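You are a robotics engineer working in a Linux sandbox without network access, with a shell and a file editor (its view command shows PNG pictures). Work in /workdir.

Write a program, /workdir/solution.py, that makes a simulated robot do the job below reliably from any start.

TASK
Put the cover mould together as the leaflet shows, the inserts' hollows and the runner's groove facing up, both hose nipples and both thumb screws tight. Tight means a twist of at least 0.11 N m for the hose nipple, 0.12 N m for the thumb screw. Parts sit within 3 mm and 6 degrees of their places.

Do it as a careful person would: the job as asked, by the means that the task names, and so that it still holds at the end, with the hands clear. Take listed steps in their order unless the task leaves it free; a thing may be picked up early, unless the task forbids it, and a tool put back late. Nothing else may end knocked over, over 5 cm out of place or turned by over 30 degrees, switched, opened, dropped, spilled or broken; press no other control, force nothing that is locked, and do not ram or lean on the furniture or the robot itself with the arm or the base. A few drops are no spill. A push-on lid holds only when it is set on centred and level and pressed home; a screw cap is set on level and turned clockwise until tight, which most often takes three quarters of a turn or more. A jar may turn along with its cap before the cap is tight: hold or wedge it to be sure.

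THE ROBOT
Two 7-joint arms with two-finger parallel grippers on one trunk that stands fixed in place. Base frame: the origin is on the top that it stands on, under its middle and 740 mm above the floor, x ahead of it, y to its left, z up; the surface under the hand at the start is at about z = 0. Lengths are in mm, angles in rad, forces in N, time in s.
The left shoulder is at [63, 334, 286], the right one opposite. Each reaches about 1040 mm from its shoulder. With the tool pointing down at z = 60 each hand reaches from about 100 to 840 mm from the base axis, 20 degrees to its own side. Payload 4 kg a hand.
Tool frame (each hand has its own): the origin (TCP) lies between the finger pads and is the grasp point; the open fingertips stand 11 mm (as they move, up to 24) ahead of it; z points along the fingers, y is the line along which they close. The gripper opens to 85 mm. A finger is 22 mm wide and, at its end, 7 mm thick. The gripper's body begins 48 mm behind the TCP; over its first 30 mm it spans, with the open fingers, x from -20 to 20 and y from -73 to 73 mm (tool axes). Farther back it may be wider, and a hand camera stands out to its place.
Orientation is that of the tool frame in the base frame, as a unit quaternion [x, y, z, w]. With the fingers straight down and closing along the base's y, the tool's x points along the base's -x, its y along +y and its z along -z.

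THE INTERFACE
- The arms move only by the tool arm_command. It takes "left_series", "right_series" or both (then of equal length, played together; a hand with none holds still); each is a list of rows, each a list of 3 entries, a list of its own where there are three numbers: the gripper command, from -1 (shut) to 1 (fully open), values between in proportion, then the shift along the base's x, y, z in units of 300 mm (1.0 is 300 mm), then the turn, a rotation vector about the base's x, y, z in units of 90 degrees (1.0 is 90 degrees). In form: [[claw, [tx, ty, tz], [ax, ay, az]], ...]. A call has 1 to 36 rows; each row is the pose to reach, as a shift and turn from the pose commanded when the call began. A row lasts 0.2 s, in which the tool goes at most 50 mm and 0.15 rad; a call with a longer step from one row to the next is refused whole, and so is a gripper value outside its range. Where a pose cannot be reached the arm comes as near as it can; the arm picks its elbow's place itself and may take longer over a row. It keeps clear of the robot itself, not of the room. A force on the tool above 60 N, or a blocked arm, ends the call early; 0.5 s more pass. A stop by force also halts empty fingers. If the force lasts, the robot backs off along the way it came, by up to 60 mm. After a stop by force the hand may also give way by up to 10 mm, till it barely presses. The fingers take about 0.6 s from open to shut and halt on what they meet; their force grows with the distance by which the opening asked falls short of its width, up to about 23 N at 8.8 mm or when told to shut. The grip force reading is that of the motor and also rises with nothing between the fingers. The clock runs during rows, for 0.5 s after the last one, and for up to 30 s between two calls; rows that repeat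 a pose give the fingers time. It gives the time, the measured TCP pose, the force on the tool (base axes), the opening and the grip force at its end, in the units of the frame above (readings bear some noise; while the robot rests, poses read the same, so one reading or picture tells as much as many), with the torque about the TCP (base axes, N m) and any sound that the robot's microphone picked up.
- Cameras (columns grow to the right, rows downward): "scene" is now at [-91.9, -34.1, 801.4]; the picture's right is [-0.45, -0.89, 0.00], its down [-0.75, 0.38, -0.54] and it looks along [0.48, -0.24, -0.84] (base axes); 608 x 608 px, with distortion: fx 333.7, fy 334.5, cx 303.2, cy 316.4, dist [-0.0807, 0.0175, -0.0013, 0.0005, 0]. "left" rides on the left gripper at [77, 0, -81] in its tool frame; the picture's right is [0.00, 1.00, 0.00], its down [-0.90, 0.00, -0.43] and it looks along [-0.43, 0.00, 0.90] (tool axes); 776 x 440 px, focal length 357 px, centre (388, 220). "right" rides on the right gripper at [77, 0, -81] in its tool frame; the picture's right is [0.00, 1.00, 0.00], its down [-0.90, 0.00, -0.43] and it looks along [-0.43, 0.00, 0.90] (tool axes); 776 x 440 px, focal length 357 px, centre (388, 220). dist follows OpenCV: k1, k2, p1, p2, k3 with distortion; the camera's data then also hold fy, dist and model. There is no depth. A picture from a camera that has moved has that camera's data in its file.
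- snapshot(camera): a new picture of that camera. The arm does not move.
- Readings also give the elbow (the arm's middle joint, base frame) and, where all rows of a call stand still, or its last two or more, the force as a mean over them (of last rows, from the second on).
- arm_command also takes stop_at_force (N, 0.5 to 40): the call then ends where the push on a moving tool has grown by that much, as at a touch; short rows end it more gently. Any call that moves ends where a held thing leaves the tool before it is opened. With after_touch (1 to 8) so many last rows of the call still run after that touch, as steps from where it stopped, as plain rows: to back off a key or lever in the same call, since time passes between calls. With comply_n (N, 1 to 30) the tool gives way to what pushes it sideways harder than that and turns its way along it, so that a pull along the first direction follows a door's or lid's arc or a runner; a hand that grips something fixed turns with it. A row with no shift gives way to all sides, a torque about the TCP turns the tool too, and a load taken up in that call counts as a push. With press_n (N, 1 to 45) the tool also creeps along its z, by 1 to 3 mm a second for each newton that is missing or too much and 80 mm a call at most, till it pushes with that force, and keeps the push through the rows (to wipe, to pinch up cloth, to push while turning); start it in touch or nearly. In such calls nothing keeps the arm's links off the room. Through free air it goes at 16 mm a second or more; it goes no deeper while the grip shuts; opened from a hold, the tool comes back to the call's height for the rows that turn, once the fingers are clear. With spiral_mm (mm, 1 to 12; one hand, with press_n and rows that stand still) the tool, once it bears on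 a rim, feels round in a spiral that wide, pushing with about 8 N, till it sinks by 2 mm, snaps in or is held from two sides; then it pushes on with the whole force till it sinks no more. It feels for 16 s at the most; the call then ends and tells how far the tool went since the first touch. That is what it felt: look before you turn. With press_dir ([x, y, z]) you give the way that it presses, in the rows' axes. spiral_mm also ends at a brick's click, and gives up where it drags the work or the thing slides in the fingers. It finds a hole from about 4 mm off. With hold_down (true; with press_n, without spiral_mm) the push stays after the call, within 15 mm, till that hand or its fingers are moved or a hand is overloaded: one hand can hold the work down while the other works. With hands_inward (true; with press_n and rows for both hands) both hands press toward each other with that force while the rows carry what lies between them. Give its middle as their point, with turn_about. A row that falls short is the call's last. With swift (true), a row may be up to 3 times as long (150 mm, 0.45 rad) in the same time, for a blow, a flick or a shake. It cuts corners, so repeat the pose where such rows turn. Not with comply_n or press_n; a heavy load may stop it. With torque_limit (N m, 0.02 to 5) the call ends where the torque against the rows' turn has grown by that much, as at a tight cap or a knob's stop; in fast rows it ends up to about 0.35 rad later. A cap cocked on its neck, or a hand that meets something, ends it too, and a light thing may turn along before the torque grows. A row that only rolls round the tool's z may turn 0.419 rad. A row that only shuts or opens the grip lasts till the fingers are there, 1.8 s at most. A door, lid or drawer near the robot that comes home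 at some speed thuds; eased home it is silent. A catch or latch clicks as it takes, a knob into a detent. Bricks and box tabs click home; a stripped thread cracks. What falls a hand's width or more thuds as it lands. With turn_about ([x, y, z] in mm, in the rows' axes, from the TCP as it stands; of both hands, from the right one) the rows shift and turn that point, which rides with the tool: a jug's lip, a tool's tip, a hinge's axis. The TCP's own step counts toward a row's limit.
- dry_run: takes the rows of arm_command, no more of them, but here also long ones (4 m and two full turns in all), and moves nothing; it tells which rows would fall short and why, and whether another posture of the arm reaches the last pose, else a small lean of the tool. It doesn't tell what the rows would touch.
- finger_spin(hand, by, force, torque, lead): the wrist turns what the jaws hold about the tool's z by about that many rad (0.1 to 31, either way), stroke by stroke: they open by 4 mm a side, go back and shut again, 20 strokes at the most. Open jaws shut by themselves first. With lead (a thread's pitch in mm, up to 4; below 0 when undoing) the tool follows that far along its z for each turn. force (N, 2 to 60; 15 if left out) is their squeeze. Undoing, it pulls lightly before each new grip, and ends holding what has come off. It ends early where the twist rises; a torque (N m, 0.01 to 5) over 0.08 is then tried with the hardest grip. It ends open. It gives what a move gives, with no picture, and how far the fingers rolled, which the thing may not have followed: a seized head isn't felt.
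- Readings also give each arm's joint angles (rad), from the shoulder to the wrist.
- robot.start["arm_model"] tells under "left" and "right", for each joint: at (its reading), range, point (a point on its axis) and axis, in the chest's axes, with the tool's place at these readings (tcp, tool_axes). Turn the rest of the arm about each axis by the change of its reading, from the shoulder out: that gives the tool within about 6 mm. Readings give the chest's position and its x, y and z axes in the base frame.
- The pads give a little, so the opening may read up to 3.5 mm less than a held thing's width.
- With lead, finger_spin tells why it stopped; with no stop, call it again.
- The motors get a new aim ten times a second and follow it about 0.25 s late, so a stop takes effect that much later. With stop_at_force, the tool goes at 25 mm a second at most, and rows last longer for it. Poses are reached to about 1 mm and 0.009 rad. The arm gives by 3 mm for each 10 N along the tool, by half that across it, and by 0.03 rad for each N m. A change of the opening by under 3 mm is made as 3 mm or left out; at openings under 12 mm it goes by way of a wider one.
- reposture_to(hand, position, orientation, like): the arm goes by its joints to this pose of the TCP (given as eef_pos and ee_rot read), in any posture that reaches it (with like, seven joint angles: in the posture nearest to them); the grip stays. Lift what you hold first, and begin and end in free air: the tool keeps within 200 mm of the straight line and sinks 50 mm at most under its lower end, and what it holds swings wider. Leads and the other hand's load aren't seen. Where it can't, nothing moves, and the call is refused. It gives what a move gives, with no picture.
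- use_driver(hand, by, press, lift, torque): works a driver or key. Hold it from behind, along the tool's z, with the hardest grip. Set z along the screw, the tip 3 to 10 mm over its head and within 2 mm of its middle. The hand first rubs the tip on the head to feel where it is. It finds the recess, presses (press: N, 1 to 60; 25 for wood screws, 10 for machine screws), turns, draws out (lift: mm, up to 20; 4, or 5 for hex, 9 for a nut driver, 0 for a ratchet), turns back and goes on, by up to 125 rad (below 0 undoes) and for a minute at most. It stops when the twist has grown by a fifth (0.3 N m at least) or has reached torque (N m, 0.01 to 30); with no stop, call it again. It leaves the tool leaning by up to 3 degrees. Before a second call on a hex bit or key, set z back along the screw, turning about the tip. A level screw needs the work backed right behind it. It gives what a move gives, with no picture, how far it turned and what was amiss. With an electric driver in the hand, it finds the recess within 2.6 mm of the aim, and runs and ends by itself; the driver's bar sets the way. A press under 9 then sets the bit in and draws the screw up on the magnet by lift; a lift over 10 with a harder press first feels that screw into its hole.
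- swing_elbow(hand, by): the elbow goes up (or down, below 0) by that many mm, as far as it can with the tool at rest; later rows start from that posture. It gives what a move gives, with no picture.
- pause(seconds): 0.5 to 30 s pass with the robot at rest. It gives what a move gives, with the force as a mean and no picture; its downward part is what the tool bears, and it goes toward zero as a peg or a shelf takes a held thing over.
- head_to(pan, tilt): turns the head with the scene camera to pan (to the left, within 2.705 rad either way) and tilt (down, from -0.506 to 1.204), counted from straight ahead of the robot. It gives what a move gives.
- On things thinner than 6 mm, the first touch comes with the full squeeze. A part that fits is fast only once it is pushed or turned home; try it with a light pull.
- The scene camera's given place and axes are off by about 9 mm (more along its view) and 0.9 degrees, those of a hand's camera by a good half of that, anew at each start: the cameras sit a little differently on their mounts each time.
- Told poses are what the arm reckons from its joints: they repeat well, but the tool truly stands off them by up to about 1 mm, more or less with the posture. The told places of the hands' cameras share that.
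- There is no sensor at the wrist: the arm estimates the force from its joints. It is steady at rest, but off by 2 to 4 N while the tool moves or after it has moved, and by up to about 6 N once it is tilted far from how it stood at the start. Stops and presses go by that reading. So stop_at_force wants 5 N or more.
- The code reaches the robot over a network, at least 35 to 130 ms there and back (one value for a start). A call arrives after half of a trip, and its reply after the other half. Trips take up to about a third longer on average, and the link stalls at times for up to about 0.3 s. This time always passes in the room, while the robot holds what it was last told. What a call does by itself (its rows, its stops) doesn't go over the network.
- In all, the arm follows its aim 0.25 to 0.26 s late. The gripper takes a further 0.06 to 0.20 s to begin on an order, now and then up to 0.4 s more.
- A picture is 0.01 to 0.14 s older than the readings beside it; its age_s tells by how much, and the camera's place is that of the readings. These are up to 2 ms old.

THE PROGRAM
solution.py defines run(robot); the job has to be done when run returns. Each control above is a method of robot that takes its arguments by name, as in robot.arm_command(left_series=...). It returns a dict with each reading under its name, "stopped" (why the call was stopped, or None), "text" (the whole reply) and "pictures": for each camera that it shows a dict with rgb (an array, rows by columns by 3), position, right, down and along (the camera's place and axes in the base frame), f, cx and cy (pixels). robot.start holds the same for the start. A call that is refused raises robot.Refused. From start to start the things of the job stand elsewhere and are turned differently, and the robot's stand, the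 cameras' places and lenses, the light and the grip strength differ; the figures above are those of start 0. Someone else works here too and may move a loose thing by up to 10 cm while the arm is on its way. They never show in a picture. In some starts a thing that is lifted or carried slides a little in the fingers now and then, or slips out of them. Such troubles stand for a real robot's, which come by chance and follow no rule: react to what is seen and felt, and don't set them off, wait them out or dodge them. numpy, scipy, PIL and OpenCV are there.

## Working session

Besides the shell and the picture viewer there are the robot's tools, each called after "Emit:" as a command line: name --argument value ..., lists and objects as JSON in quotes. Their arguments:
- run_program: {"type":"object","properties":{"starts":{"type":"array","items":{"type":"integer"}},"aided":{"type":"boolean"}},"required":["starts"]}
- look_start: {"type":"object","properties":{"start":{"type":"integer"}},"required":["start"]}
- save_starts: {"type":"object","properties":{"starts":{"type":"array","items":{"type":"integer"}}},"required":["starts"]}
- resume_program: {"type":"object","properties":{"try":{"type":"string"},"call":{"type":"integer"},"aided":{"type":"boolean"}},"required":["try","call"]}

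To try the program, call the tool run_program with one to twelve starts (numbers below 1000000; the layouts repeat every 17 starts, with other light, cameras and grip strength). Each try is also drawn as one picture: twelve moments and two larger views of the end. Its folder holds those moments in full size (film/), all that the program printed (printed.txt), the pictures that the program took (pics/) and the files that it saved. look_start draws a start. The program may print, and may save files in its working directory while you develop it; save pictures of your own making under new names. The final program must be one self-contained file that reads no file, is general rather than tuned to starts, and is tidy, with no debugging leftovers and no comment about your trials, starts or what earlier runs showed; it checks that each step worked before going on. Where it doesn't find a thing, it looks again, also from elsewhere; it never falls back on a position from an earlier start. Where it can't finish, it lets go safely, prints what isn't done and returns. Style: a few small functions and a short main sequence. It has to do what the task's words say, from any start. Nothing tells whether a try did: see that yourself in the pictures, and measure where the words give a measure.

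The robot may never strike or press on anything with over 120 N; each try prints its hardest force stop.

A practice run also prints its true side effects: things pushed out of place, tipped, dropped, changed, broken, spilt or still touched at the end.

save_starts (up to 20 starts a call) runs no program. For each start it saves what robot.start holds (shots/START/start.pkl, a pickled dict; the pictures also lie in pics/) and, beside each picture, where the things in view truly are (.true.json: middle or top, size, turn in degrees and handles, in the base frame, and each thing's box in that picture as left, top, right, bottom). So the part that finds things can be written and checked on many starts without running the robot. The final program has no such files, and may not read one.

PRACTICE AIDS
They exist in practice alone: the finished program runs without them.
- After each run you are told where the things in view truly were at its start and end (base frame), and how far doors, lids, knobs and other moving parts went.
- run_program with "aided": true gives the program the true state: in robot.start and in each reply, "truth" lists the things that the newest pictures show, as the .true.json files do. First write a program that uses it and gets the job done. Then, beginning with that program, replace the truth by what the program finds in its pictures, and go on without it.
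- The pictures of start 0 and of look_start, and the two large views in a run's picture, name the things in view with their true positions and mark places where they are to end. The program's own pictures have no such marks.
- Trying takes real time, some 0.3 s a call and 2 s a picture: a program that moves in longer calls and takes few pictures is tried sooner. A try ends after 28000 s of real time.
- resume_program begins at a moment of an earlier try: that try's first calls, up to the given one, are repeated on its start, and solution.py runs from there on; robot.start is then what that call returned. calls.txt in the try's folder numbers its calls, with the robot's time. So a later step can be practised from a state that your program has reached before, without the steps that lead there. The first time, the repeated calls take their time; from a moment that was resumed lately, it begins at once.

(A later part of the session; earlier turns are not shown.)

Emit:
run_program --starts '[0,7,10,12]' --aided true

```text
start 0: the program ran to its end; ended at 1024 s after 387 calls; force stops 0; side effects: none; picture: runs/007_start0/film.png
truly, at the start (base frame, mm): runner bar middle [456.0, 59.0, 15.0], turned 115.0 degrees; cavity insert middle [273.0, -21.0, 15.0], turned -56.0 degrees; cavity insert middle [461.0, -51.0, 15.0], turned -127.0 degrees; cavity insert middle [150.0, -250.0, 15.0], turned -144.0 degrees; cavity insert middle [311.0, 95.0, 15.0], turned 133.0 degrees; guide pillar middle [310.0, -413.0, 34.0], turned -90.0 degrees; guide pillar middle [310.0, -463.0, 34.0], turned -90.0 degrees; guide pillar middle [310.0, -513.0, 34.0], turned -90.0 degrees; guide pillar middle [310.0, -563.0, 34.0], turned -90.0 degrees; top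 plate middle [452.0, -202.0, 10.0], turned -87.0 degrees; guide bush middle [398.0, -454.0, 9.0], turned -79.0 degrees; guide bush middle [428.0, -544.0, 9.0], turned -168.0 degrees; guide bush middle [504.0, -449.0, 9.0], turned -71.0 degrees; sprue bush middle [224.0, -514.0, 15.0], turned 170.0 degrees; locating ring middle [528.0, -567.0, 5.0], turned -10.0 degrees; hose nipple middle [168.0, -608.0, 20.0], turned -8.0 degrees
truly, at the end (base frame, mm): runner bar middle [300.0, -220.0, 27.0], turned 90.0 degrees; cavity insert middle [281.0, -267.0, 27.0], turned -90.0 degrees; cavity insert middle [281.0, -173.0, 27.0], turned 90.0 degrees; cavity insert middle [319.0, -267.0, 27.0], turned 90.0 degrees; guide pillar middle [253.0, -141.0, 42.0], turned -124.0 degrees; guide pillar middle [261.0, -376.0, 7.0], turned -105.0 degrees; guide pillar middle [345.0, -297.0, 42.0], turned 79.0 degrees; guide pillar middle [262.0, -343.0, 19.0], turned -32.0 degrees; top plate middle [299.0, -218.0, 52.0], turned -90.0 degrees; guide bush middle [344.0, -140.0, 51.0], turned 21.0 degrees; guide bush middle [253.0, -296.0, 51.0], turned -18.0 degrees; guide bush middle [345.0, -296.0, 51.0], turned -41.0 degrees; guide bush middle [253.0, -141.0, 51.0], turned -99.0 degrees; sprue bush middle [299.0, -218.0, 57.0], turned -74.0 degrees; locating ring middle [299.0, -218.0, 67.0], turned -91.0 degrees; hose nipple middle [300.0, -99.0, 46.0], turned -145.0 degrees
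] 56.8
  seat [-0.53 -0.04 -0.    0.   -0.    4.32] 0.4 [([297.0, -219.0, 67.0], -92.0, 0)]
== thumb screw right [ 107.08 -474.34   14.85] lean 0.45 w 17.8 # 354
  pre [-0.95  0.71  0.    0.   -0.   -0.  ] 0.79
  hand [-0.26  0.38 -6.29] 0.62 [-0.71  0.96  0.71 -0.45] 0.79 w 18.0 [(array([-0.82,  1.1 ,  0.23]), 1)]
  hand [-0.16  1.06  2.68] 0.77 [-1.35  1.04  1.61 -1.47] 0.93 w 18.0 []
  host [-0.28  0.28  0.    0.    0.   -1.97] 0.31 34
  above [-0.27 -0.    0.26  0.14 -0.23  0.23]
  pressed {} [ 0.13 -0.   11.46  0.04 -0.32  0.16] [-0.4 -0.7  8. ] 18.0
   #365 arm_command {'press_n': 15, 'press_dir': [0, 0, -1], 'spiral_mm': 2.5} 16.7s ['the right tool went since the first touch: [-2.1, -2.2, -3.2]']
  pressed {'spiral_mm': 2.5} [-1.87 -1.9   8.16  0.06 -0.47  0.95] [ 4.1 -1.2  9.8] 17.6
   #366 arm_command {'press_n': 15, 'press_dir': [0, 0, -1], 'spiral_mm': 2.5} 17.4s ['the right tool went since the first touch: [-0.2, 3.0, -14.1]']
  pressed {'spiral_mm': 2.5} [-2.17  1.   -5.94 -0.08  0.7  -0.48] [-1.  -1.3 14.7] 18.0
   #367 finger_spin {'hand': 'right', 'by': 31, 'force': 20, 'torque': 0.17, 'lead': 1.5} 11.3s ['fingers rolled: 0.192', 'strokes: 2', 'stopped: the twist at the wrist rose to the torque asked for']
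  spun [ -2.57   0.7    1.16  -0.83  -4.82 -16.65] [-0.7 -1.1  1.5] [ 0.16 -0.23  0.26] 26.8
[([299.0, -240.0, 77.0], 99.0, 0)]
  seat [ 0.23 -1.7   0.    0.   -0.    0.  ] 0.33 []
== thumb screw right [ 202.51 -344.59   14.85] lean 0.45 w 17.8 # 371
  pre [-0.14  0.38  0.    0.    0.   -0.  ] 0.75
  hand [-0.27  0.67  0.26] 0.62 [-1.76  0.68  1.86 -2.47] 0.75 w 18.0 [(array([-0.22,  0.96, -0.05]), 1)]
  hand [-0.31  0.33  3.04] 0.71 [-1.02  0.52  1.01 -2.07] 0.84 w 18.0 []
  host [-0.18  0.57  0.   -0.    0.   -3.92] 0.71 98
  above [-0.54 -0.26  0.23 -0.11 -0.03  0.04]
  pressed {} [ 0.46 -0.06  1.23 -0.21  0.06 -0.02] [-0.6 -0.7 -0.3] 18.0
   #382 arm_command {'press_n': 15, 'press_dir': [0, 0, -1], 'spiral_mm': 2.5} 17.1s ['the right tool went since the first touch: [0.4, 0.8, -3.5]']
  pressed {'spiral_mm': 2.5} [ 0.76  0.74 -2.27  0.07 -0.46 -0.22] [ 0.1 -5.9  7. ] 18.0
   #383 finger_spin {'hand': 'right', 'by': 31, 'force': 20, 'torque': 0.17, 'lead': 1.5} 57.8s ['fingers rolled: 7.645', 'strokes: 6', 'stopped: the grip shut on nothing']
  spun [  0.36  -8.86  15.63   0.42  15.86 -33.99] [-2.3 -1.8  0.6] [ 0.26 -0.51 -0.11] 0.0
[]
  seat [-1.29  0.71 -0.   -0.   -0.    0.  ] 0.59 []
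robot time 1024.4 calls 387 pictures 125 cpu 91

start 7: the program ran to its end; ended at 107 s after 52 calls; force stops 0; side effects: none; picture: runs/007_start7/film.png
truly, at the start (base frame, mm): runner bar middle [256.0, 289.0, 15.0], turned 76.0 degrees; cavity insert middle [484.0, 261.0, 15.0], turned -140.0 degrees; cavity insert middle [362.0, 361.0, 15.0], turned -165.0 degrees; cavity insert middle [343.0, 196.0, 15.0], turned -179.0 degrees; cavity insert middle [189.0, 373.0, 15.0], turned 142.0 degrees; guide pillar middle [310.0, -213.0, 34.0], turned -90.0 degrees; guide pillar middle [310.0, -263.0, 34.0], turned -90.0 degrees; guide pillar middle [310.0, -313.0, 34.0], turned -90.0 degrees; guide pillar middle [310.0, -363.0, 34.0], turned -90.0 degrees; top plate middle [448.0, -10.0, 10.0], turned -90.0 degrees; guide bush middle [379.0, -253.0, 9.0], turned 60.0 degrees; guide bush middle [335.0, -416.0, 9.0], turned -91.0 degrees; guide bush middle [100.0, -71.0, 9.0], turned -119.0 degrees; guide bush middle [447.0, -202.0, 9.0], turned -18.0 degrees; sprue bush middle [475.0, -328.0, 15.0], turned 107.0 degrees; locating ring middle [546.0, -291.0, 5.0], turned 21.0 degrees
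truly, at the end (base frame, mm): runner bar middle [256.0, 289.0, 15.0], turned 76.0 degrees; cavity insert middle [484.0, 261.0, 15.0], turned -140.0 degrees; cavity insert middle [362.0, 361.0, 15.0], turned -165.0 degrees; cavity insert middle [343.0, 196.0, 15.0], turned -179.0 degrees; cavity insert middle [189.0, 373.0, 15.0], turned 142.0 degrees; guide pillar middle [310.0, -213.0, 34.0], turned -90.0 degrees; guide pillar middle [310.0, -263.0, 34.0], turned -90.0 degrees; guide pillar middle [310.0, -313.0, 34.0], turned -90.0 degrees; guide pillar middle [310.0, -363.0, 34.0], turned -90.0 degrees; top plate middle [448.0, -10.0, 10.0], turned -90.0 degrees; guide bush middle [379.0, -253.0, 9.0], turned 60.0 degrees; guide bush middle [335.0, -416.0, 9.0], turned -91.0 degrees; guide bush middle [100.0, -71.0, 9.0], turned -119.0 degrees; guide bush middle [447.0, -202.0, 9.0], turned -18.0 degrees; sprue bush middle [475.0, -328.0, 15.0], turned 107.0 degrees; locating ring middle [546.0, -291.0, 5.0], turned 21.0 degrees
.67  0.5   0.3   0.44]
calib [300.11 -20.05   0.  ] -0.0019 0.96 [-2.77 -0.89  1.6   0.48  0.33  0.5 ]
   ? [347. 420.] 3223 1 [('rack', 0.31)]
   ? [ 456. -152.] 1299 3 [('stand', 0.48), ('runner bar*', 0.28), ('hose nipple*', 0.16)]
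missing ['guide bush'] [array([-300.11, -415.95]), array([-300.11,  996.05]), array([435.89,  20.05]), array([243.89,  -3.95])]
== runner bar right [256.2  289.21  15.  ] lean 0.30 w 56 # 38
TROUBLE the right arm has no clear way to the runner bar
== runner bar right [256.2  289.21  15.  ] lean 0.30 w 56 # 40
TROUBLE the right arm has no clear way to the runner bar
== runner bar right [256.2  289.21  15.  ] lean 0.30 w 56 # 42
TROUBLE the right arm has no clear way to the runner bar
== runner bar right [256.2  289.21  15.  ] lean 0.30 w 56 # 44
TROUBLE the right arm has no clear way to the runner bar
== cavity insert right [484.37 260.99  15.  ] lean 0.10 w 20 # 46
TROUBLE the right arm has no clear way to the cavity insert
== cavity insert right [484.37 260.99  15.  ] lean 0.10 w 20 # 48
TROUBLE the right arm has no clear way to the cavity insert
== cavity insert right [484.37 260.99  15.  ] lean 0.10 w 20 # 50
TROUBLE the right arm has no clear way to the cavity insert
   #52 arm_command {} 1.0s ['right hand out of reach, approached as far as the arm can: row 1 (row 1: joint 4 at its end (1 is at the shoulder); short by 15.0 mm and 0.0 rad)']
Traceback (most recent call last):
  File "solution.py", line 1125, in fill
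    take(bench, move)
    ~~~~^^^^^^^^^^^^^
  File "solution.py", line 1035, in take
    raise Trouble(f"the {arm.name} arm has no clear way to the {part.shape.name}")
<run_path>.Trouble: the right arm has no clear way to the cavity insert

During handling of the above exception, another exception occurred:

Traceback (most recent call last):
  File "solution.py", line 1178, in run
    _run(SPY)
    ~~~~^^^^^
  File "solution.py", line 1142, in run
    fill(bench, seat)
    ~~~~^^^^^^^^^^^^^
  File "solution.py", line 1132, in fill
    arm.glide(line(arm.aim, raised(arm.aim, HOVER), 20))
    ~~~~~~~~~^^^^^^^^^^^^^^^^^^^^^^^^^^^^^^^^^^^^^^^^^^^
  File "solution.py", line 584, in glide
    self.check(self.rows(poses[i:i + 36]), poses[:i + 36][-1])
    ~~~~~~~~~~^^^^^^^^^^^^^^^^^^^^^^^^^^^^^^^^^^^^^^^^^^^^^^^^
  File "solution.py", line 594, in check
    raise Trouble(reply["stopped"] or f"the {self.name} hand fell short")
<run_path>.Trouble: the right hand fell short

robot time 107.2 calls 52 pictures 15 cpu 18

start 10: the program ran to its end; ended at 120 s after 53 calls; force stops 0; side effects: none; picture: runs/007_start10/film.png
truly, at the start (base frame, mm): runner bar middle [541.0, 254.0, 15.0], turned 51.0 degrees; cavity insert middle [319.0, 264.0, 15.0], turned -137.0 degrees; cavity insert middle [475.0, 149.0, 15.0], turned 19.0 degrees; cavity insert middle [414.0, 356.0, 15.0], turned -123.0 degrees; cavity insert middle [66.0, 147.0, 15.0], turned 86.0 degrees; guide pillar middle [310.0, -213.0, 34.0], turned -90.0 degrees; guide pillar middle [310.0, -263.0, 34.0], turned -90.0 degrees; guide pillar middle [310.0, -313.0, 34.0], turned -90.0 degrees; guide pillar middle [310.0, -363.0, 34.0], turned -90.0 degrees; top plate middle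 [453.0, 17.0, 10.0], turned -91.0 degrees; guide bush middle [510.0, -117.0, 9.0], turned 99.0 degrees; guide bush middle [379.0, -226.0, 9.0], turned 163.0 degrees; guide bush middle [431.0, -384.0, 9.0], turned -155.0 degrees; guide bush middle [492.0, -176.0, 9.0], turned -85.0 degrees; sprue bush middle [126.0, 11.0, 15.0], turned 136.0 degrees; locating ring middle [545.0, -282.0, 5.0], turned -175.0 degrees
truly, at the end (base frame, mm): runner bar middle [541.0, 254.0, 15.0], turned 51.0 degrees; cavity insert middle [319.0, 264.0, 15.0], turned -137.0 degrees; cavity insert middle [475.0, 149.0, 15.0], turned 19.0 degrees; cavity insert middle [414.0, 356.0, 15.0], turned -123.0 degrees; cavity insert middle [66.0, 147.0, 15.0], turned 86.0 degrees; guide pillar middle [310.0, -213.0, 34.0], turned -90.0 degrees; guide pillar middle [310.0, -263.0, 34.0], turned -90.0 degrees; guide pillar middle [310.0, -313.0, 34.0], turned -90.0 degrees; guide pillar middle [310.0, -363.0, 34.0], turned -90.0 degrees; top plate middle [453.0, 17.0, 10.0], turned -91.0 degrees; guide bush middle [510.0, -117.0, 9.0], turned 99.0 degrees; guide bush middle [379.0, -226.0, 9.0], turned 163.0 degrees; guide bush middle [431.0, -384.0, 9.0], turned -155.0 degrees; guide bush middle [492.0, -176.0, 9.0], turned -85.0 degrees; sprue bush middle [126.0, 11.0, 15.0], turned 136.0 degrees; locating ring middle [545.0, -282.0, 5.0], turned -175.0 degrees
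 -20.04  -0.  ] -0.0019 0.95 [ 0.63  2.29 -7.59  0.02  0.33  0.3 ]
   ? [318. 263.] 2090 3 [('cavity insert', 0.42), ('guide pillar*', 0.19)]
   ? [ 455. -151.] 1282 3 [('stand', 0.4), ('runner bar*', 0.22), ('hose nipple*', 0.16)]
missing ['cavity insert'] [array([-299.06, -415.96]), array([-299.06, 1008.04]), array([432.94,  20.04]), array([244.94,  -3.96])]
== runner bar right [540.58 252.99  15.  ] lean 0.20 w 56 # 39
TROUBLE the right arm has no clear way to the runner bar
== runner bar right [540.58 252.99  15.  ] lean 0.20 w 56 # 41
TROUBLE the right arm has no clear way to the runner bar
== runner bar right [540.58 252.99  15.  ] lean 0.20 w 56 # 43
TROUBLE the right arm has no clear way to the runner bar
== runner bar right [540.58 252.99  15.  ] lean 0.20 w 56 # 45
TROUBLE the right arm has no clear way to the runner bar
== cavity insert right [474.41 149.63  15.  ] lean 0.00 w 20 # 47
TROUBLE the right arm has no clear way to the cavity insert
== cavity insert right [474.41 149.63  15.  ] lean 0.00 w 20 # 49
TROUBLE the right arm has no clear way to the cavity insert
== cavity insert right [474.41 149.63  15.  ] lean 0.00 w 20 # 51
TROUBLE the right arm has no clear way to the cavity insert
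   #53 arm_command {} 1.0s ['right hand out of reach, approached as far as the arm can: row 1 (row 1: joint 4 at its end (1 is at the shoulder); short by 15.0 mm and 0.0 rad)']
Traceback (most recent call last):
  File "solution.py", line 1125, in fill
    take(bench, move)
    ~~~~^^^^^^^^^^^^^
  File "solution.py", line 1035, in take
    raise Trouble(f"the {arm.name} arm has no clear way to the {part.shape.name}")
<run_path>.Trouble: the right arm has no clear way to the cavity insert

During handling of the above exception, another exception occurred:

Traceback (most recent call last):
  File "solution.py", line 1178, in run
    _run(SPY)
    ~~~~^^^^^
  File "solution.py", line 1142, in run
    fill(bench, seat)
    ~~~~^^^^^^^^^^^^^
  File "solution.py", line 1132, in fill
    arm.glide(line(arm.aim, raised(arm.aim, HOVER), 20))
    ~~~~~~~~~^^^^^^^^^^^^^^^^^^^^^^^^^^^^^^^^^^^^^^^^^^^
  File "solution.py", line 584, in glide
    self.check(self.rows(poses[i:i + 36]), poses[:i + 36][-1])
    ~~~~~~~~~~^^^^^^^^^^^^^^^^^^^^^^^^^^^^^^^^^^^^^^^^^^^^^^^^
  File "solution.py", line 594, in check
    raise Trouble(reply["stopped"] or f"the {self.name} hand fell short")
<run_path>.Trouble: the right hand fell short

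robot time 119.8 calls 53 pictures 15 cpu 20

start 12: the program ran to its end; ended at 834 s after 312 calls; force stops 0; side effects: none; picture: runs/007_start12/film.png
truly, at the start (base frame, mm): runner bar middle [143.0, -34.0, 15.0], turned 59.0 degrees; cavity insert middle [402.0, 152.0, 15.0], turned 136.0 degrees; cavity insert middle [265.0, 106.0, 15.0], turned -91.0 degrees; cavity insert middle [471.0, 56.0, 15.0], turned 75.0 degrees; cavity insert middle [459.0, -24.0, 15.0], turned -24.0 degrees; guide pillar middle [310.0, -413.0, 34.0], turned -90.0 degrees; guide pillar middle [310.0, -463.0, 34.0], turned -90.0 degrees; guide pillar middle [310.0, -513.0, 34.0], turned -90.0 degrees; guide pillar middle [310.0, -563.0, 34.0], turned -90.0 degrees; top plate middle [460.0, -190.0, 10.0], turned -90.0 degrees; guide bush middle [457.0, -406.0, 9.0], turned -80.0 degrees; guide bush middle [393.0, -445.0, 9.0], turned 21.0 degrees; sprue bush middle [228.0, -406.0, 15.0], turned -109.0 degrees; locating ring middle [431.0, -525.0, 5.0], turned -117.0 degrees; hose nipple middle [189.0, -207.0, 20.0], turned 163.0 degrees; hose nipple middle [393.0, -325.0, 20.0], turned -121.0 degrees
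truly, at the end (base frame, mm): cavity insert middle [319.0, -173.0, 27.0], turned 90.0 degrees; cavity insert middle [281.0, -267.0, 27.0], turned -90.0 degrees; cavity insert middle [319.0, -267.0, 27.0], turned 90.0 degrees; cavity insert middle [281.0, -173.0, 27.0], turned -90.0 degrees; guide pillar middle [254.0, -298.0, 42.0], turned -35.0 degrees; guide pillar middle [254.0, -141.0, 42.0], turned -101.0 degrees; guide pillar middle [346.0, -142.0, 42.0], turned 135.0 degrees; top plate middle [299.0, -219.0, 52.0], turned -90.0 degrees; guide bush middle [253.0, -141.0, 51.0], turned -135.0 degrees; guide bush middle [345.0, -142.0, 51.0], turned -16.0 degrees; guide bush middle [345.0, -298.0, 51.0], turned -1.0 degrees; guide bush middle [253.0, -298.0, 51.0], turned 54.0 degrees; sprue bush middle [299.0, -220.0, 57.0], turned -82.0 degrees; locating ring middle [299.0, -220.0, 67.0], turned -91.0 degrees; hose nipple middle [300.0, -99.0, 46.0], turned -32.0 degrees; hose nipple middle [205.0, -330.0, 10.0], turned 8.0 degrees
.34  0.23  0.13 -0.19]
  pressed {} [ 0.39 -0.17 19.94  0.24  0.13 -0.08] [0.  0.7 7.5] 23.6
   #269 arm_command {'press_n': 15, 'press_dir': [0, 0, -1], 'spiral_mm': 2.5} 5.3s ['the right tool went since the first touch: [-0.9, -0.2, -19.6]', 'stopped in row 11 (right hand): it sank and bears again, or is held from two sides; the commanded pose is now the measured one']
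  pressed {'spiral_mm': 2.5} [-0.41 -0.07  0.24 -0.07  0.72  0.06] [0.4 0.3 1.1] 23.6
  seat [-0.42  0.68  0.    0.    0.   -0.  ] 0.86 [([299.0, -220.0, 57.0], -83.0, 0)]
== locating ring right [ 430.16 -526.64    5.  ] lean 0.00 w 57.4 # 272
  pre [ 0.13 -2.66  0.    0.   -0.    0.51] 0.71
  hand [-0.26 -0.2  -0.06] 0.63 [ 0.43  0.04 -1.01 -0.24] 0.81 w 57.2 [(array([-0.24,  0.44, -0.  ]), 0)]
  hand [-0.25 -0.09 -0.12] 0.72 [ 0.39  0.01 -0.83  0.48] 0.85 w 57.2 [(array([ 0.68, -0.31,  0.5 ]), 0)]
  host [-1.27  0.35 -0.   -0.    0.    0.3 ] 0.77 70
  above [ 0.21  0.59  0.2   0.34  0.06 -0.19]
  pressed {} [ 0.51 -0.31  0.1  -0.02  0.11 -0.3 ] [-1.1 -1.3  8.1] 57.2
  seat [-2.14  0.3  -0.   -0.    0.   -0.01] 0.94 [([301.0, -220.0, 67.0], -91.0, 0)]
== thumb screw right [ 129.62 -565.58   14.85] lean 0.10 w 17.8 # 285
  pre [ 2.17  0.78 -0.   -0.    0.   -0.  ] 0.81
  hand [-0.32  0.11  0.77] 0.83 [-1.31  0.01  0.97 -1.84] 0.78 w 18.0 []
  hand [-0.42 -0.09 -4.06] 0.79 [-1.47 -0.09  1.29 -0.63] 0.84 w 18.0 []
  host [ 0.53  0.32  0.    0.   -0.   -0.7 ] 0.76 123
  above [-0.16  0.01 -0.16 -0.03 -0.17  0.49]
  pressed {} [-0.26 -0.09  0.64 -0.02 -0.05 -0.09] [-0.4 -0.5  8.2] 18.0
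   #296 finger_spin {'hand': 'right', 'by': 31, 'force': 20, 'torque': 0.17, 'lead': 1.5} 63.7s ['fingers rolled: 15.882', 'strokes: 6']
  spun [ -1.76   1.41   5.64  14.13  -9.81 167.98] [-0.2  1.  -2.2] [-0.1  -0.04  0.12] 27.5
[]
   #298 finger_spin {'hand': 'right', 'by': 31, 'force': 20, 'torque': 0.17, 'lead': 1.5} 71.4s ['fingers rolled: 15.708', 'strokes: 6']
  spun [ -3.26   1.11   5.94  13.65 -10.88 168.4 ] [ 2.   0.6 -2.2] [-0.04  0.17  0.16] 27.5
[]
   #300 finger_spin {'hand': 'right', 'by': 31, 'force': 20, 'torque': 0.17, 'lead': 1.5} 21.1s ['fingers rolled: 0.192', 'strokes: 2', 'stopped: the twist at the wrist rose to the torque asked for']
  spun [ -2.86   0.71   6.24  -2.3    1.75 -38.57] [-0.3  1.  -0.8] [-0.07 -0.06  0.19] 27.5
[]
  seat [-0.01  0.22  0.    0.   -0.    0.  ] 0.29 []
TROUBLE no plan
TROUBLE no plan
TROUBLE no plan
TROUBLE no plan
robot time 833.9 calls 312 pictures 97 cpu 58
```

```bash
cd /workdir; cat > dev/cl.sh <<'E'
sed -e "s/arm_command {'press_n': \([0-9]*\), 'press_dir': \[0, 0, -1\], 'spiral_mm': \([0-9.]*\)}/spiral \1N \2/; s/the \(right\|left\) tool went since the first touch://; s/stopped in row [0-9]* (\(right\|left\) hand): //; s/it sank and bears again, or is held from two sides/SANK/; s/; the commanded pose is now the measured one//; s/  */ /g; s/-0\. /0 /g; s/ 0\. / 0 /g; s/{'spiral_mm': [0-9.]*}/sp/" "$@"
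E
sh dev/cl.sh runs/007_start12/printed.txt | grep -v above | head -170
```

```text
calib [ 299.3 -222.98 0 ] -0.0354 0.96 [-0.96 0.62 6.67 0.52 -0.11 1.8 ]
calib [ 298.8 -220.26 0 ] -0.0136 0.95 [-0.18 -2.28 6.41 0.27 0.29 0.57]
calib [ 298.79 -220.27 0 ] -0.0138 0.95 [-0.18 -2.28 6.4 0.27 0.29 0.59]
calib [ 298.78 -220.28 0 ] -0.014 0.95 [-0.18 -2.29 6.4 0.27 0.28 0.6 ]
calib [ 298.77 -220.28 0 ] -0.0142 0.95 [-0.18 -2.3 6.4 0.27 0.28 0.61]
 ? [ 461. -191.] 21769 2 [('top plate', 0.39)]
 ? [ 433. -523.] 2447 2 [('locating ring', 0.39)]
 ? [265. 110.] 2110 3 [('cavity insert', 0.43), ('guide pillar*', 0.15)]
 ? [402. 158.] 1950 3 [('cavity insert', 0.36), ('guide pillar*', 0.21)]
 ? [ 458. -352.] 1330 3 [('stand', 0.37), ('runner bar*', 0.23), ('hose nipple*', 0.12)]
 ? [141. -35.] 1220 2 [('runner bar', 0.39), ('guide bush*', 0.17), ('hose nipple*', 0.15)]
 ? [ 459. -407.] 773 2 [('guide bush', 0.48), ('runner bar*', 0.37), ('stand', 0.3)]
 ? [ 393. -448.] 654 2 [('guide bush', 0.37), ('runner bar*', 0.29), ('stand', 0.2)]
 ? [ 183. -536.] 650 2 [('guide bush', 0.49), ('runner bar*', 0.31), ('hose nipple', 0.23)]
 ? [ 109. -484.] 625 3 [('guide bush', 0.45), ('hose nipple', 0.33), ('runner bar*', 0.29)]
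 ? [ 190. -207.] 479 3 [('hose nipple', 0.47), ('guide bush*', 0.27), ('runner bar*', 0.18)]
 ? [ 394. -332.] 384 3 [('hose nipple', 0.46), ('guide bush', 0.32), ('runner bar*', 0.25)]
 ? [ 509. -309.] 233 3 [('thumb screw*', 0.47), ('guide pillar', 0.26), ('sprue bush*', 0.23)]
 ? [ 225. -407.] 218 3 [('sprue bush', 0.37), ('thumb screw*', 0.32), ('guide pillar*', 0.3)]
missing [] [array([-298.77, -419.72]), array([-298.77, 724.28]), array([437.23, 220.28]), array([249.23, -3.72])]
== runner bar right [145.98 -32.3 15. ] lean 0.00 w 14 # 30
 pre [-2.15 -2.88 0 0 0. 0.14] 0.76
 hand [-0.2 0.13 0.12] 0.8 [ 0.14 0.19 -0.77 -0.55] 0.84 w 14.0 [(array([ 0.47, -0.18, 0 ]), 1)]
 hand [-0.16 -0.02 0.6 ] 0.8 [-0.02 0.22 -0.55 -0.61] 0.8 w 14.0 [(array([0.18, 0.06, 0 ]), 1)]
 host [ 1.33 0.63 0 0 0 -0.06] 0.74 320
 pressed {} [-0.34 -0.01 0 -0.11 0.11 0.28] [-2.1 -0.3 8.6] 14.0
 seat [-0.38 -0.53 0 0 0. 0.18] 0.76 [([300.0, -220.0, 27.0], 90.0, 0)]
== cavity insert right [265.27 104.45 15. ] lean 0.20 w 20 # 45
 pre [-0.08 3.2 0 0. 0 0 ] 0.0
TROUBLE the cavity insert is no longer where it was
== cavity insert right [326.63 99.53 15. ] lean 0.20 w 20 # 51
 pre [-0.17 0.85 0 0 0 -0.11] 0.78
 hand [-0.54 -0.04 0.81] 0.73 [ 0.34 0.24 -1.48 0.14] 0.78 w 20.0 [(array([-0.34, 0.41, 0.07]), 0)]
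 hand [-0.68 -0.04 0.54] 0.85 [-1.27 0.09 0.49 -0.63] 0.81 w 20.0 [(array([-0.74, 0.33, 0.48]), 0)]
 host [ 2.05 0.5 0 0 0 0.05] 0.66 111
 pressed {} [ 0.18 0 6.54 -0.15 0.13 0.13] [ 1.3 -0.7 -2.4] 20.0
 #62 spiral 15N 2.5 7.4s [' [-0.1, -0.6, -0.2]', 'SANK']
 pressed sp [ 0.08 -0.8 0.04 0.33 -0.04 0.15] [ 0.9 0.6 -3.2] 20.0
 seat [ 1.38 -0.18 0 0. 0 -0.09] 0.32 [([281.0, -267.0, 27.0], -90.0, 0)]
== cavity insert right [457.26 -25.47 15. ] lean 0.00 w 20 # 65
 pre [-2.11 0.66 0 0 0 -0.51] 0.66
 hand [-0.56 -0.11 0.52] 0.64 [-0.86 0.03 -0.18 -0.74] 0.71 w 20.0 [(array([ 0.21, -0.01, 0 ]), 0)]
 hand [-0.67 0.11 0.29] 0.75 [-0.41 0.21 -0.72 -0.2 ] 0.83 w 20.0 [(array([-0.42, -0.45, 0 ]), 0)]
 host [ 0.48 -0.33 0 0. 0 -0.06] 0.88 119
 pressed {} [-0.28 0.51 3. 0 0 0.02] [ 1.4 0.1 -2.3] 20.0
 #76 spiral 15N 2.5 7.6s [' [-0.4, 0.4, -0.1]', 'SANK']
 pressed sp [-0.48 0.91 -0.1 -0.32 -0.32 0.43] [ 0.5 0.9 -3. ] 20.0
 seat [-0.06 0.22 0 0 0. 0.33] 0.47 [([281.0, -173.0, 27.0], -90.0, 0)]
== cavity insert right [470.74 54.47 15. ] lean 0.00 w 20 # 79
 pre [-0.54 1.84 0 0 0 -0.18] 0.75
 hand [-0.49 -0.02 0.78] 0.66 [ 0.58 0.24 -1.77 0.41] 0.7 w 20.0 [(array([-0.29, 0.29, 0 ]), 0)]
 hand [-0.56 -0.07 0.81] 0.71 [-0.53 0.1 -0.55 -0.52] 0.71 w 20.0 [(array([ 0.13, 0.48, -0.1 ]), 0)]
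 host [ 0.94 0.96 0 0 0 1.01] 0.5 51
 pressed {} [-0.05 -0.56 16.6 0 -0.32 -0.19] [-1.5 -2.3 6.3] 20.0
 #90 spiral 15N 2.5 4.7s [' [0.0, -0.5, -16.8]', 'SANK']
 pressed sp [-0.15 -0.96 0 0.49 -0.64 -0.35] [ 0.3 0.3 -3.6] 20.0
 seat [-1.75 -0.79 0 0 0 0.51] 0.83 [([319.0, -267.0, 27.0], 90.0, 0)]
== cavity insert right [402.32 147.57 15. ] lean 0.00 w 20 # 93
 pre [ 2.92 2.67 0 0 0 -0.06] 0.64
 hand [-0.33 -0.01 0.34] 0.75 [-0.55 0.05 -0.29 -0.74] 0.78 w 20.0 [(array([-0.7 , 0.11, 0 ]), 0)]
 hand [-0.36 0.16 0.22] 0.75 [-0.16 0.23 -0.79 -0.38] 0.88 w 20.0 [(array([ 0.14, -0.31, 0.4 ]), 0)]
 host [-0.03 0.5 0 0 0. -0.07] 0.74 76
 pressed {} [ 0.38 0.05 0 0.08 -0.08 0.02] [-0.6 0.3 4.6] 20.0
 seat [ 0.39 0.08 0 0 0. -0.1 ] 0.5 [([319.0, -173.0, 27.0], 90.0, 0)]
== hose nipple right [ 395.33 -324.31 20. ] lean 0.10 w 21.2 # 106
 pre [-2.84 0.06 0 0 0 0 ] 0.59
 hand [-0.62 0.01 2.88] 0.61 [-0.99 0.02 0.79 2.98] 0.61 w 21.6 [(array([ 0.42, 0.32, -0.04]), 1)]
 hand [ 0.84 0.15 -4.01] 0.51 [-1.02 0.11 0.86 3.25] 0.61 w 21.6 [(array([ 0.52, -0.24, -0.45]), 1)]
 host [-0.79 0.56 0 0 0 0 ] 0.29 26
 pressed {} [0.61 0.51 0.62 0.04 0.07 0.26] [1.2 2. 7.4] 21.6
 #117 finger_spin {'hand': 'right', 'by': 31, 'force': 20, 'torque': 0.16, 'lead': 1.5} 24.1s ['fingers rolled: 5.411', 'strokes: 2', 'stopped: the grip shut on nothing']
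 spun [ -2.59 0.01 5.02 -2.79 -12.58 -128.59] [0. 0.2 0.8] [ 0.05 -0.03 0.14] 0.0
[]
 seat [-0.02 0.49 0 0 0. 0 ] 0.08 []
== hose nipple right [ 188.92 -206.34 20. ] lean 0.30 w 21.2 # 121
 pre [-0.87 0.29 0 0 0 0 ] 0.59
 hand [-0.8 0 -0.16] 0.57 [ 1.67 0.19 -2.05 2.17] 0.52 w 22.0 [(array([ 0.42, -0.15, -0.13]), 1)]
 hand [-0.82 0.05 3.43] 0.59 [-0.4 0.03 -0.3 1.56] 0.61 w 21.6 [(array([ 0.39, 0.03, -0.01]), 0)]
 host [-0.79 0.12 0 0. 0 -0.12] 0.76 125
 pressed {} [ 0.17 0.53 0.65 0.4 -0.13 -0.13] [0.2 0 5. ] 21.6
 #132 finger_spin {'hand': 'right', 'by': 31, 'force': 20, 'torque': 0.16, 'lead': 1.5} 61.7s ['fingers rolled: 14.486', 'strokes: 6']
 spun [ -3.43 -3.67 10.15 0.51 31.9 -104.94] [ 0.2 1.4 -2.1] [-0.06 0.11 0.09] 33.1
[([300.0, -99.0, 46.0], -36.0, 0)]
 #134 finger_spin {'hand': 'right', 'by': 31, 'force': 20, 'torque': 0.16, 'lead': 1.5} 17.6s ['fingers rolled: 0.0', 'strokes: 0', 'stopped: the grip shut on nothing']
 spun [ -1.33 -0.87 14.85 -3.17 -17.32 66.88] [ 0 2.7 -0.2] [-0.26 0.2 0.06] 12.1
[([300.0, -99.0, 46.0], -32.0, 0)]
 seat [ 0.37 1.56 0 0. 0 0 ] 0.5 [([300.0, -99.0, 46.0], -32.0, 0)]
== guide pillar right [ 310.28 -410.73 34. ] lean 0.20 w 14 # 138
 pre [-0.41 -2.43 0 0 0 0. ] 0.89
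 hand [-0.49 0.11 0.26] 0.85 [-0.53 0.07 -0.51 -1.71] 0.7 w 14.0 [(array([ 0.29, 0.14, -0.05]), 0)]
 hand [-0.22 0 0.15] 0.68 [ 1.99 -0.02 -2.3 -0.12] 0.81 w 14.0 [(array([ 0.39, -0.16, -0.27]), 1)]
 host [ 0.1 -0.3 0 0 0 0.02] 0.31 33
 pressed {} [ 0.27 -0.11 17.95 0.04 0.44 0.04] [0.8 1.5 7.2] 14.0
 #149 spiral 15N 2.5 3.8s [' [1.5, -0.6, -18.3]', 'SANK']
 pressed sp [ 1.67 -0.61 -0.05 0.51 -0.63 -0.1 ] [-0.1 1. 1.2] 14.0
 seat [-0.17 -0.53 0 0 0 0 ] 0.27 [([254.0, -298.0, 42.0], -45.0, 0)]
== guide pillar right [ 309.76 -460.99 34. ] lean 0.00 w 14 # 152
 pre [-0.08 -1.68 0 0. 0 0 ] 0.92
 hand [-1.03 0.02 0 ] 0.85 [ 0.46 0.11 -1.43 -0.14] 0.87 w 14.0 [(array([ 0.45, -0.08, 0 ]), 1)]
 hand [-1.02 -0.11 0 ] 0.74 [ 0.33 -0.11 -0.76 1.2 ] 0.84 w 14.0 [(array([ 0.31, -0.51, -0.4 ]), 0)]
 host [-0.08 -0.42 0 0. 0 -0.28] 0.81 160
 pressed {} [ 0.04 0.62 -0.2 0.06 0.1 0.18] [-1.7 0.2 9.1] 14.0
 seat [-0.1 -0.26 0 0 0 0 ] 0.94 [([254.0, -142.0, 42.0], -105.0, 0)]
== guide pillar right [ 310.09 -515.94 34. ] lean 0.00 w 14 # 165
 pre [-0.1 3.26 0 0 0 0. ] 0.93
 hand [-1.19 -0.08 0 ] 0.91 [ 0.4 -0.09 -1.41 0.13] 0.91 w 14.0 [(array([-0.61, -0.03, 0 ]), 0)]
 hand [-1.27 0 0. ] 0.69 [ 0.41 0.04 -1.09 1.15] 0.81 w 14.0 [(array([-0.51, 0.42, -0.1 ]), 1)]
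 host [ 1.69 1.19 0 0 0 0.15] 0.69 110
 pressed {} [ 0.46 -0.41 -0.2 0 0 -0.01] [ 0.8 -1.3 9.5] 14.0
 seat [-0.35 0.37 0 0 0 0 ] 0.26 [([346.0, -298.0, 42.0], 76.0, 0)]
== guide pillar right [ 308.44 -564. 34. ] lean 0.00 w 14 # 178
 pre [ 1.4 1.23 0 0 0 0 ] 0.88
 hand [-0.5 0.15 0 ] 0.8 [-0.38 0.16 -1.04 -2.08] 0.81 w 14.0 [(array([ 0.11, -0.36, 0 ]), 1)]
 hand [-0.4 -0.04 0 ] 0.73 [ 0.76 -0.06 -0.89 0.59] 0.86 w 14.0 [(array([ 0.33, -0.6 , 0.4 ]), 0)]
 host [ 0.01 1.15 0 0 0. 0.1 ] 0.82 136
 pressed {} [ 0.6 0.29 0 0 0 -0.3 ] [-0.1 0.3 6.2] 14.0
 seat [ 1.19 0.09 0 0 0. 0 ] 0.9 [([346.0, -142.0, 42.0], 135.0, 0)]
== top plate right [ 460.68 -191.04 10. ] lean 0.00 w 44 # 191
 pre [ 0.67 -1.21 0 0 0. -0.04] 0.61
 hand [-0.36 0.14 0.56] 0.66 [ 0.33 0.18 -0.75 0.21] 0.72 w 43.9 [(array([-0.17, 0.67, 0 ]), 0)]
 hand [-0.6 0.07 0.49] 0.68 [ 0.36 0.23 -0.96 -0.03] 0.74 w 43.9 [(array([ 0.2 , 0.21, -0.01]), 0)]
 host [ 0 0. 0 0 0 0.] 0.0 0
 pressed {} [-0.2 0.22 -0.11 0 -0.16 -0.07] [ 0.6 0.9 -0.1] 43.9
 seat [ 0.15 -0.95 0 0 0. -0.36] 0.62 [([299.0, -219.0, 52.0], -90.0, 0)]
== guide bush right [ 393.78 -446.63 9. ] lean 0.20 w 27.6 # 204
 pre [ 0.6 1.69 0 0. 0 0 ] 0.72
 hand [-0.12 -0.01 -1.47] 0.7 [-1.75 -0.04 1.89 -3.03] 0.72 w 28.1 [(array([ 0.24, 0.67, -0.05]), 0)]
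 hand [-0.13 -0.06 -1.05] 0.79 [-0.16 -0.02 0.09 0.33] 0.79 w 28.1 [(array([-0.31, 0.07, 0.78]), 0)]
 host [0 -0.62 0 0 0 -0.86] 0.08 -2
 pressed {} [ 0.63 0.07 4.24 0.09 -0.12 0.11] [ 1.8 -0.6 -0.5] 28.1
 #215 spiral 15N 2.5 7.7s [' [2.9, -2.1, -0.7]', 'SANK']
 pressed sp [ 3.63 -1.73 -0.26 0.67 0.37 0.8 ] [0.1 1. 0.4] 28.1
 seat [-0.08 -0.02 0 0 0 0 ] 0.3 [([255.0, -299.0, 51.0], 58.0, 0)]
== guide bush right [ 458.07 -406.06 9. ] lean 0.00 w 27.6 # 218
 pre [ 0.49 0.84 0 0. 0 0 ] 0.86
 hand [-0.06 0.01 0.01] 0.73 [-1.21 0.06 1.2 -3.17] 0.8 w 28.1 [(array([-0.11, 0.32, 0 ]), 0)]
 hand [-0.22 0.05 -0.01] 0.86 [-0.29 0.04 0.17 0.39] 0.81 w 28.1 [(array([ 0.67, -0.54, 0.7 ]), 0)]
 host [ 0.46 0.01 0 0 0 0.13] 0.92 19
 pressed {} [ 0.4 -0.04 7.9 0.02 0.25 0.02] [-0.2 -0.6 5.5] 28.1
 #229 spiral 15N 2.5 8.5s [' [-2.1, -1.2, -9.0]', 'SANK']
 pressed sp [-1.8 -1.34 -0.9 0.34 -0.33 0.43] [1. 1.1 2.3] 27.2
 seat [-0.13 1.61 0 0 0 0 ] 0.87 [([253.0, -142.0, 51.0], -133.0, 0)]
== guide bush right [ 182.99 -536.45 9. ] lean 0.10 w 27.6 # 232
 pre [1.86 1.1 0 0. 0 0. ] 0.84
 hand [0.15 0.04 2.06] 0.86 [ 0.52 0.04 -0.4 0.5 ] 0.87 w 28.1 [(array([-0.14, 0.38, 0.02]), 0)]
 hand [0.21 0.02 1.09] 0.79 [-0.47 -0.01 0.84 -0.96] 0.65 w 28.1 [(array([0.32, 0.6 , 0.87]), 0)]
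 host [ 1.62 0.69 0 0 0 0.16] 1.0 20
 pressed {} [ 0.4 -0.2 0.48 -0.26 -0.12 0.27] [-0.4 -0.2 6.8] 28.1
 seat [ 0.32 -0.35 0 0 0 0. ] 0.26 [([346.0, -298.0, 51.0], -1.0, 0)]
== guide bush right [ 105.72 -483.19 9. ] lean 0.45 w 27.6 # 245
 pre [ 2.98 -3.1 0 0 0 0 ] 0.85
 hand [-0.55 0.14 1.47] 0.83 [-1.11 0.01 0.69 -0.32] 0.82 w 27.2 [(array([-0.99, -0.06, 0.47]), 0)]
 hand [-0.54 0.17 1.3 ] 0.72 [-0.78 0.09 0.29 -0.22] 0.74 w 27.2 [(array([-0.65, -0.23, 0.88]), 0)]
 host [-0.02 1.2 0 0 0 0.28] 0.93 12
 pressed {} [ 0.72 -0.55 0.35 -0.04 -0.12 -0.2 ] [-0.7 1. 7.8] 27.2
 seat [ 0.77 0.19 0 0 0. 0 ] 1.0 [([346.0, -142.0, 51.0], -14.0, 0)]
== sprue bush right [ 228.23 -405.63 15. ] lean 0.20 w 24 # 258
 pre [-0.54 0.35 0 0 0 0. ] 0.87
 hand [-0.72 -0.14 -3.43] 0.84 [-0.14 0.07 -0.16 1.99] 0.84 w 23.6 [(array([-0.59, -0.25, 0.11]), 2)]
 hand [-0.79 -0.16 -4.45] 0.84 [-0.7 0.04 0.35 1.52] 0.78 w 23.6 [(array([0.48, 0.21, 0.4 ]), 2)]
 host [-1.13 0.42 0 0 0 0.26] 0.82 136
 pressed {} [ 0.39 -0.17 19.94 0.24 0.13 -0.08] [0. 0.7 7.5] 23.6
 #269 spiral 15N 2.5 5.3s [' [-0.9, -0.2, -19.6]', 'SANK']
 pressed sp [-0.41 -0.07 0.24 -0.07 0.72 0.06] [0.4 0.3 1.1] 23.6
 seat [-0.42 0.68 0 0. 0 0 ] 0.86 [([299.0, -220.0, 57.0], -83.0, 0)]
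== locating ring right [ 430.16 -526.64 5. ] lean 0.00 w 57.4 # 272
 pre [ 0.13 -2.66 0 0. 0 0.51] 0.71
 hand [-0.26 -0.2 -0.06] 0.63 [ 0.43 0.04 -1.01 -0.24] 0.81 w 57.2 [(array([-0.24, 0.44, 0 ]), 0)]
 hand [-0.25 -0.09 -0.12] 0.72 [ 0.39 0.01 -0.83 0.48] 0.85 w 57.2 [(array([ 0.68, -0.31, 0.5 ]), 0)]
 host [-1.27 0.35 0 0 0 0.3 ] 0.77 70
```

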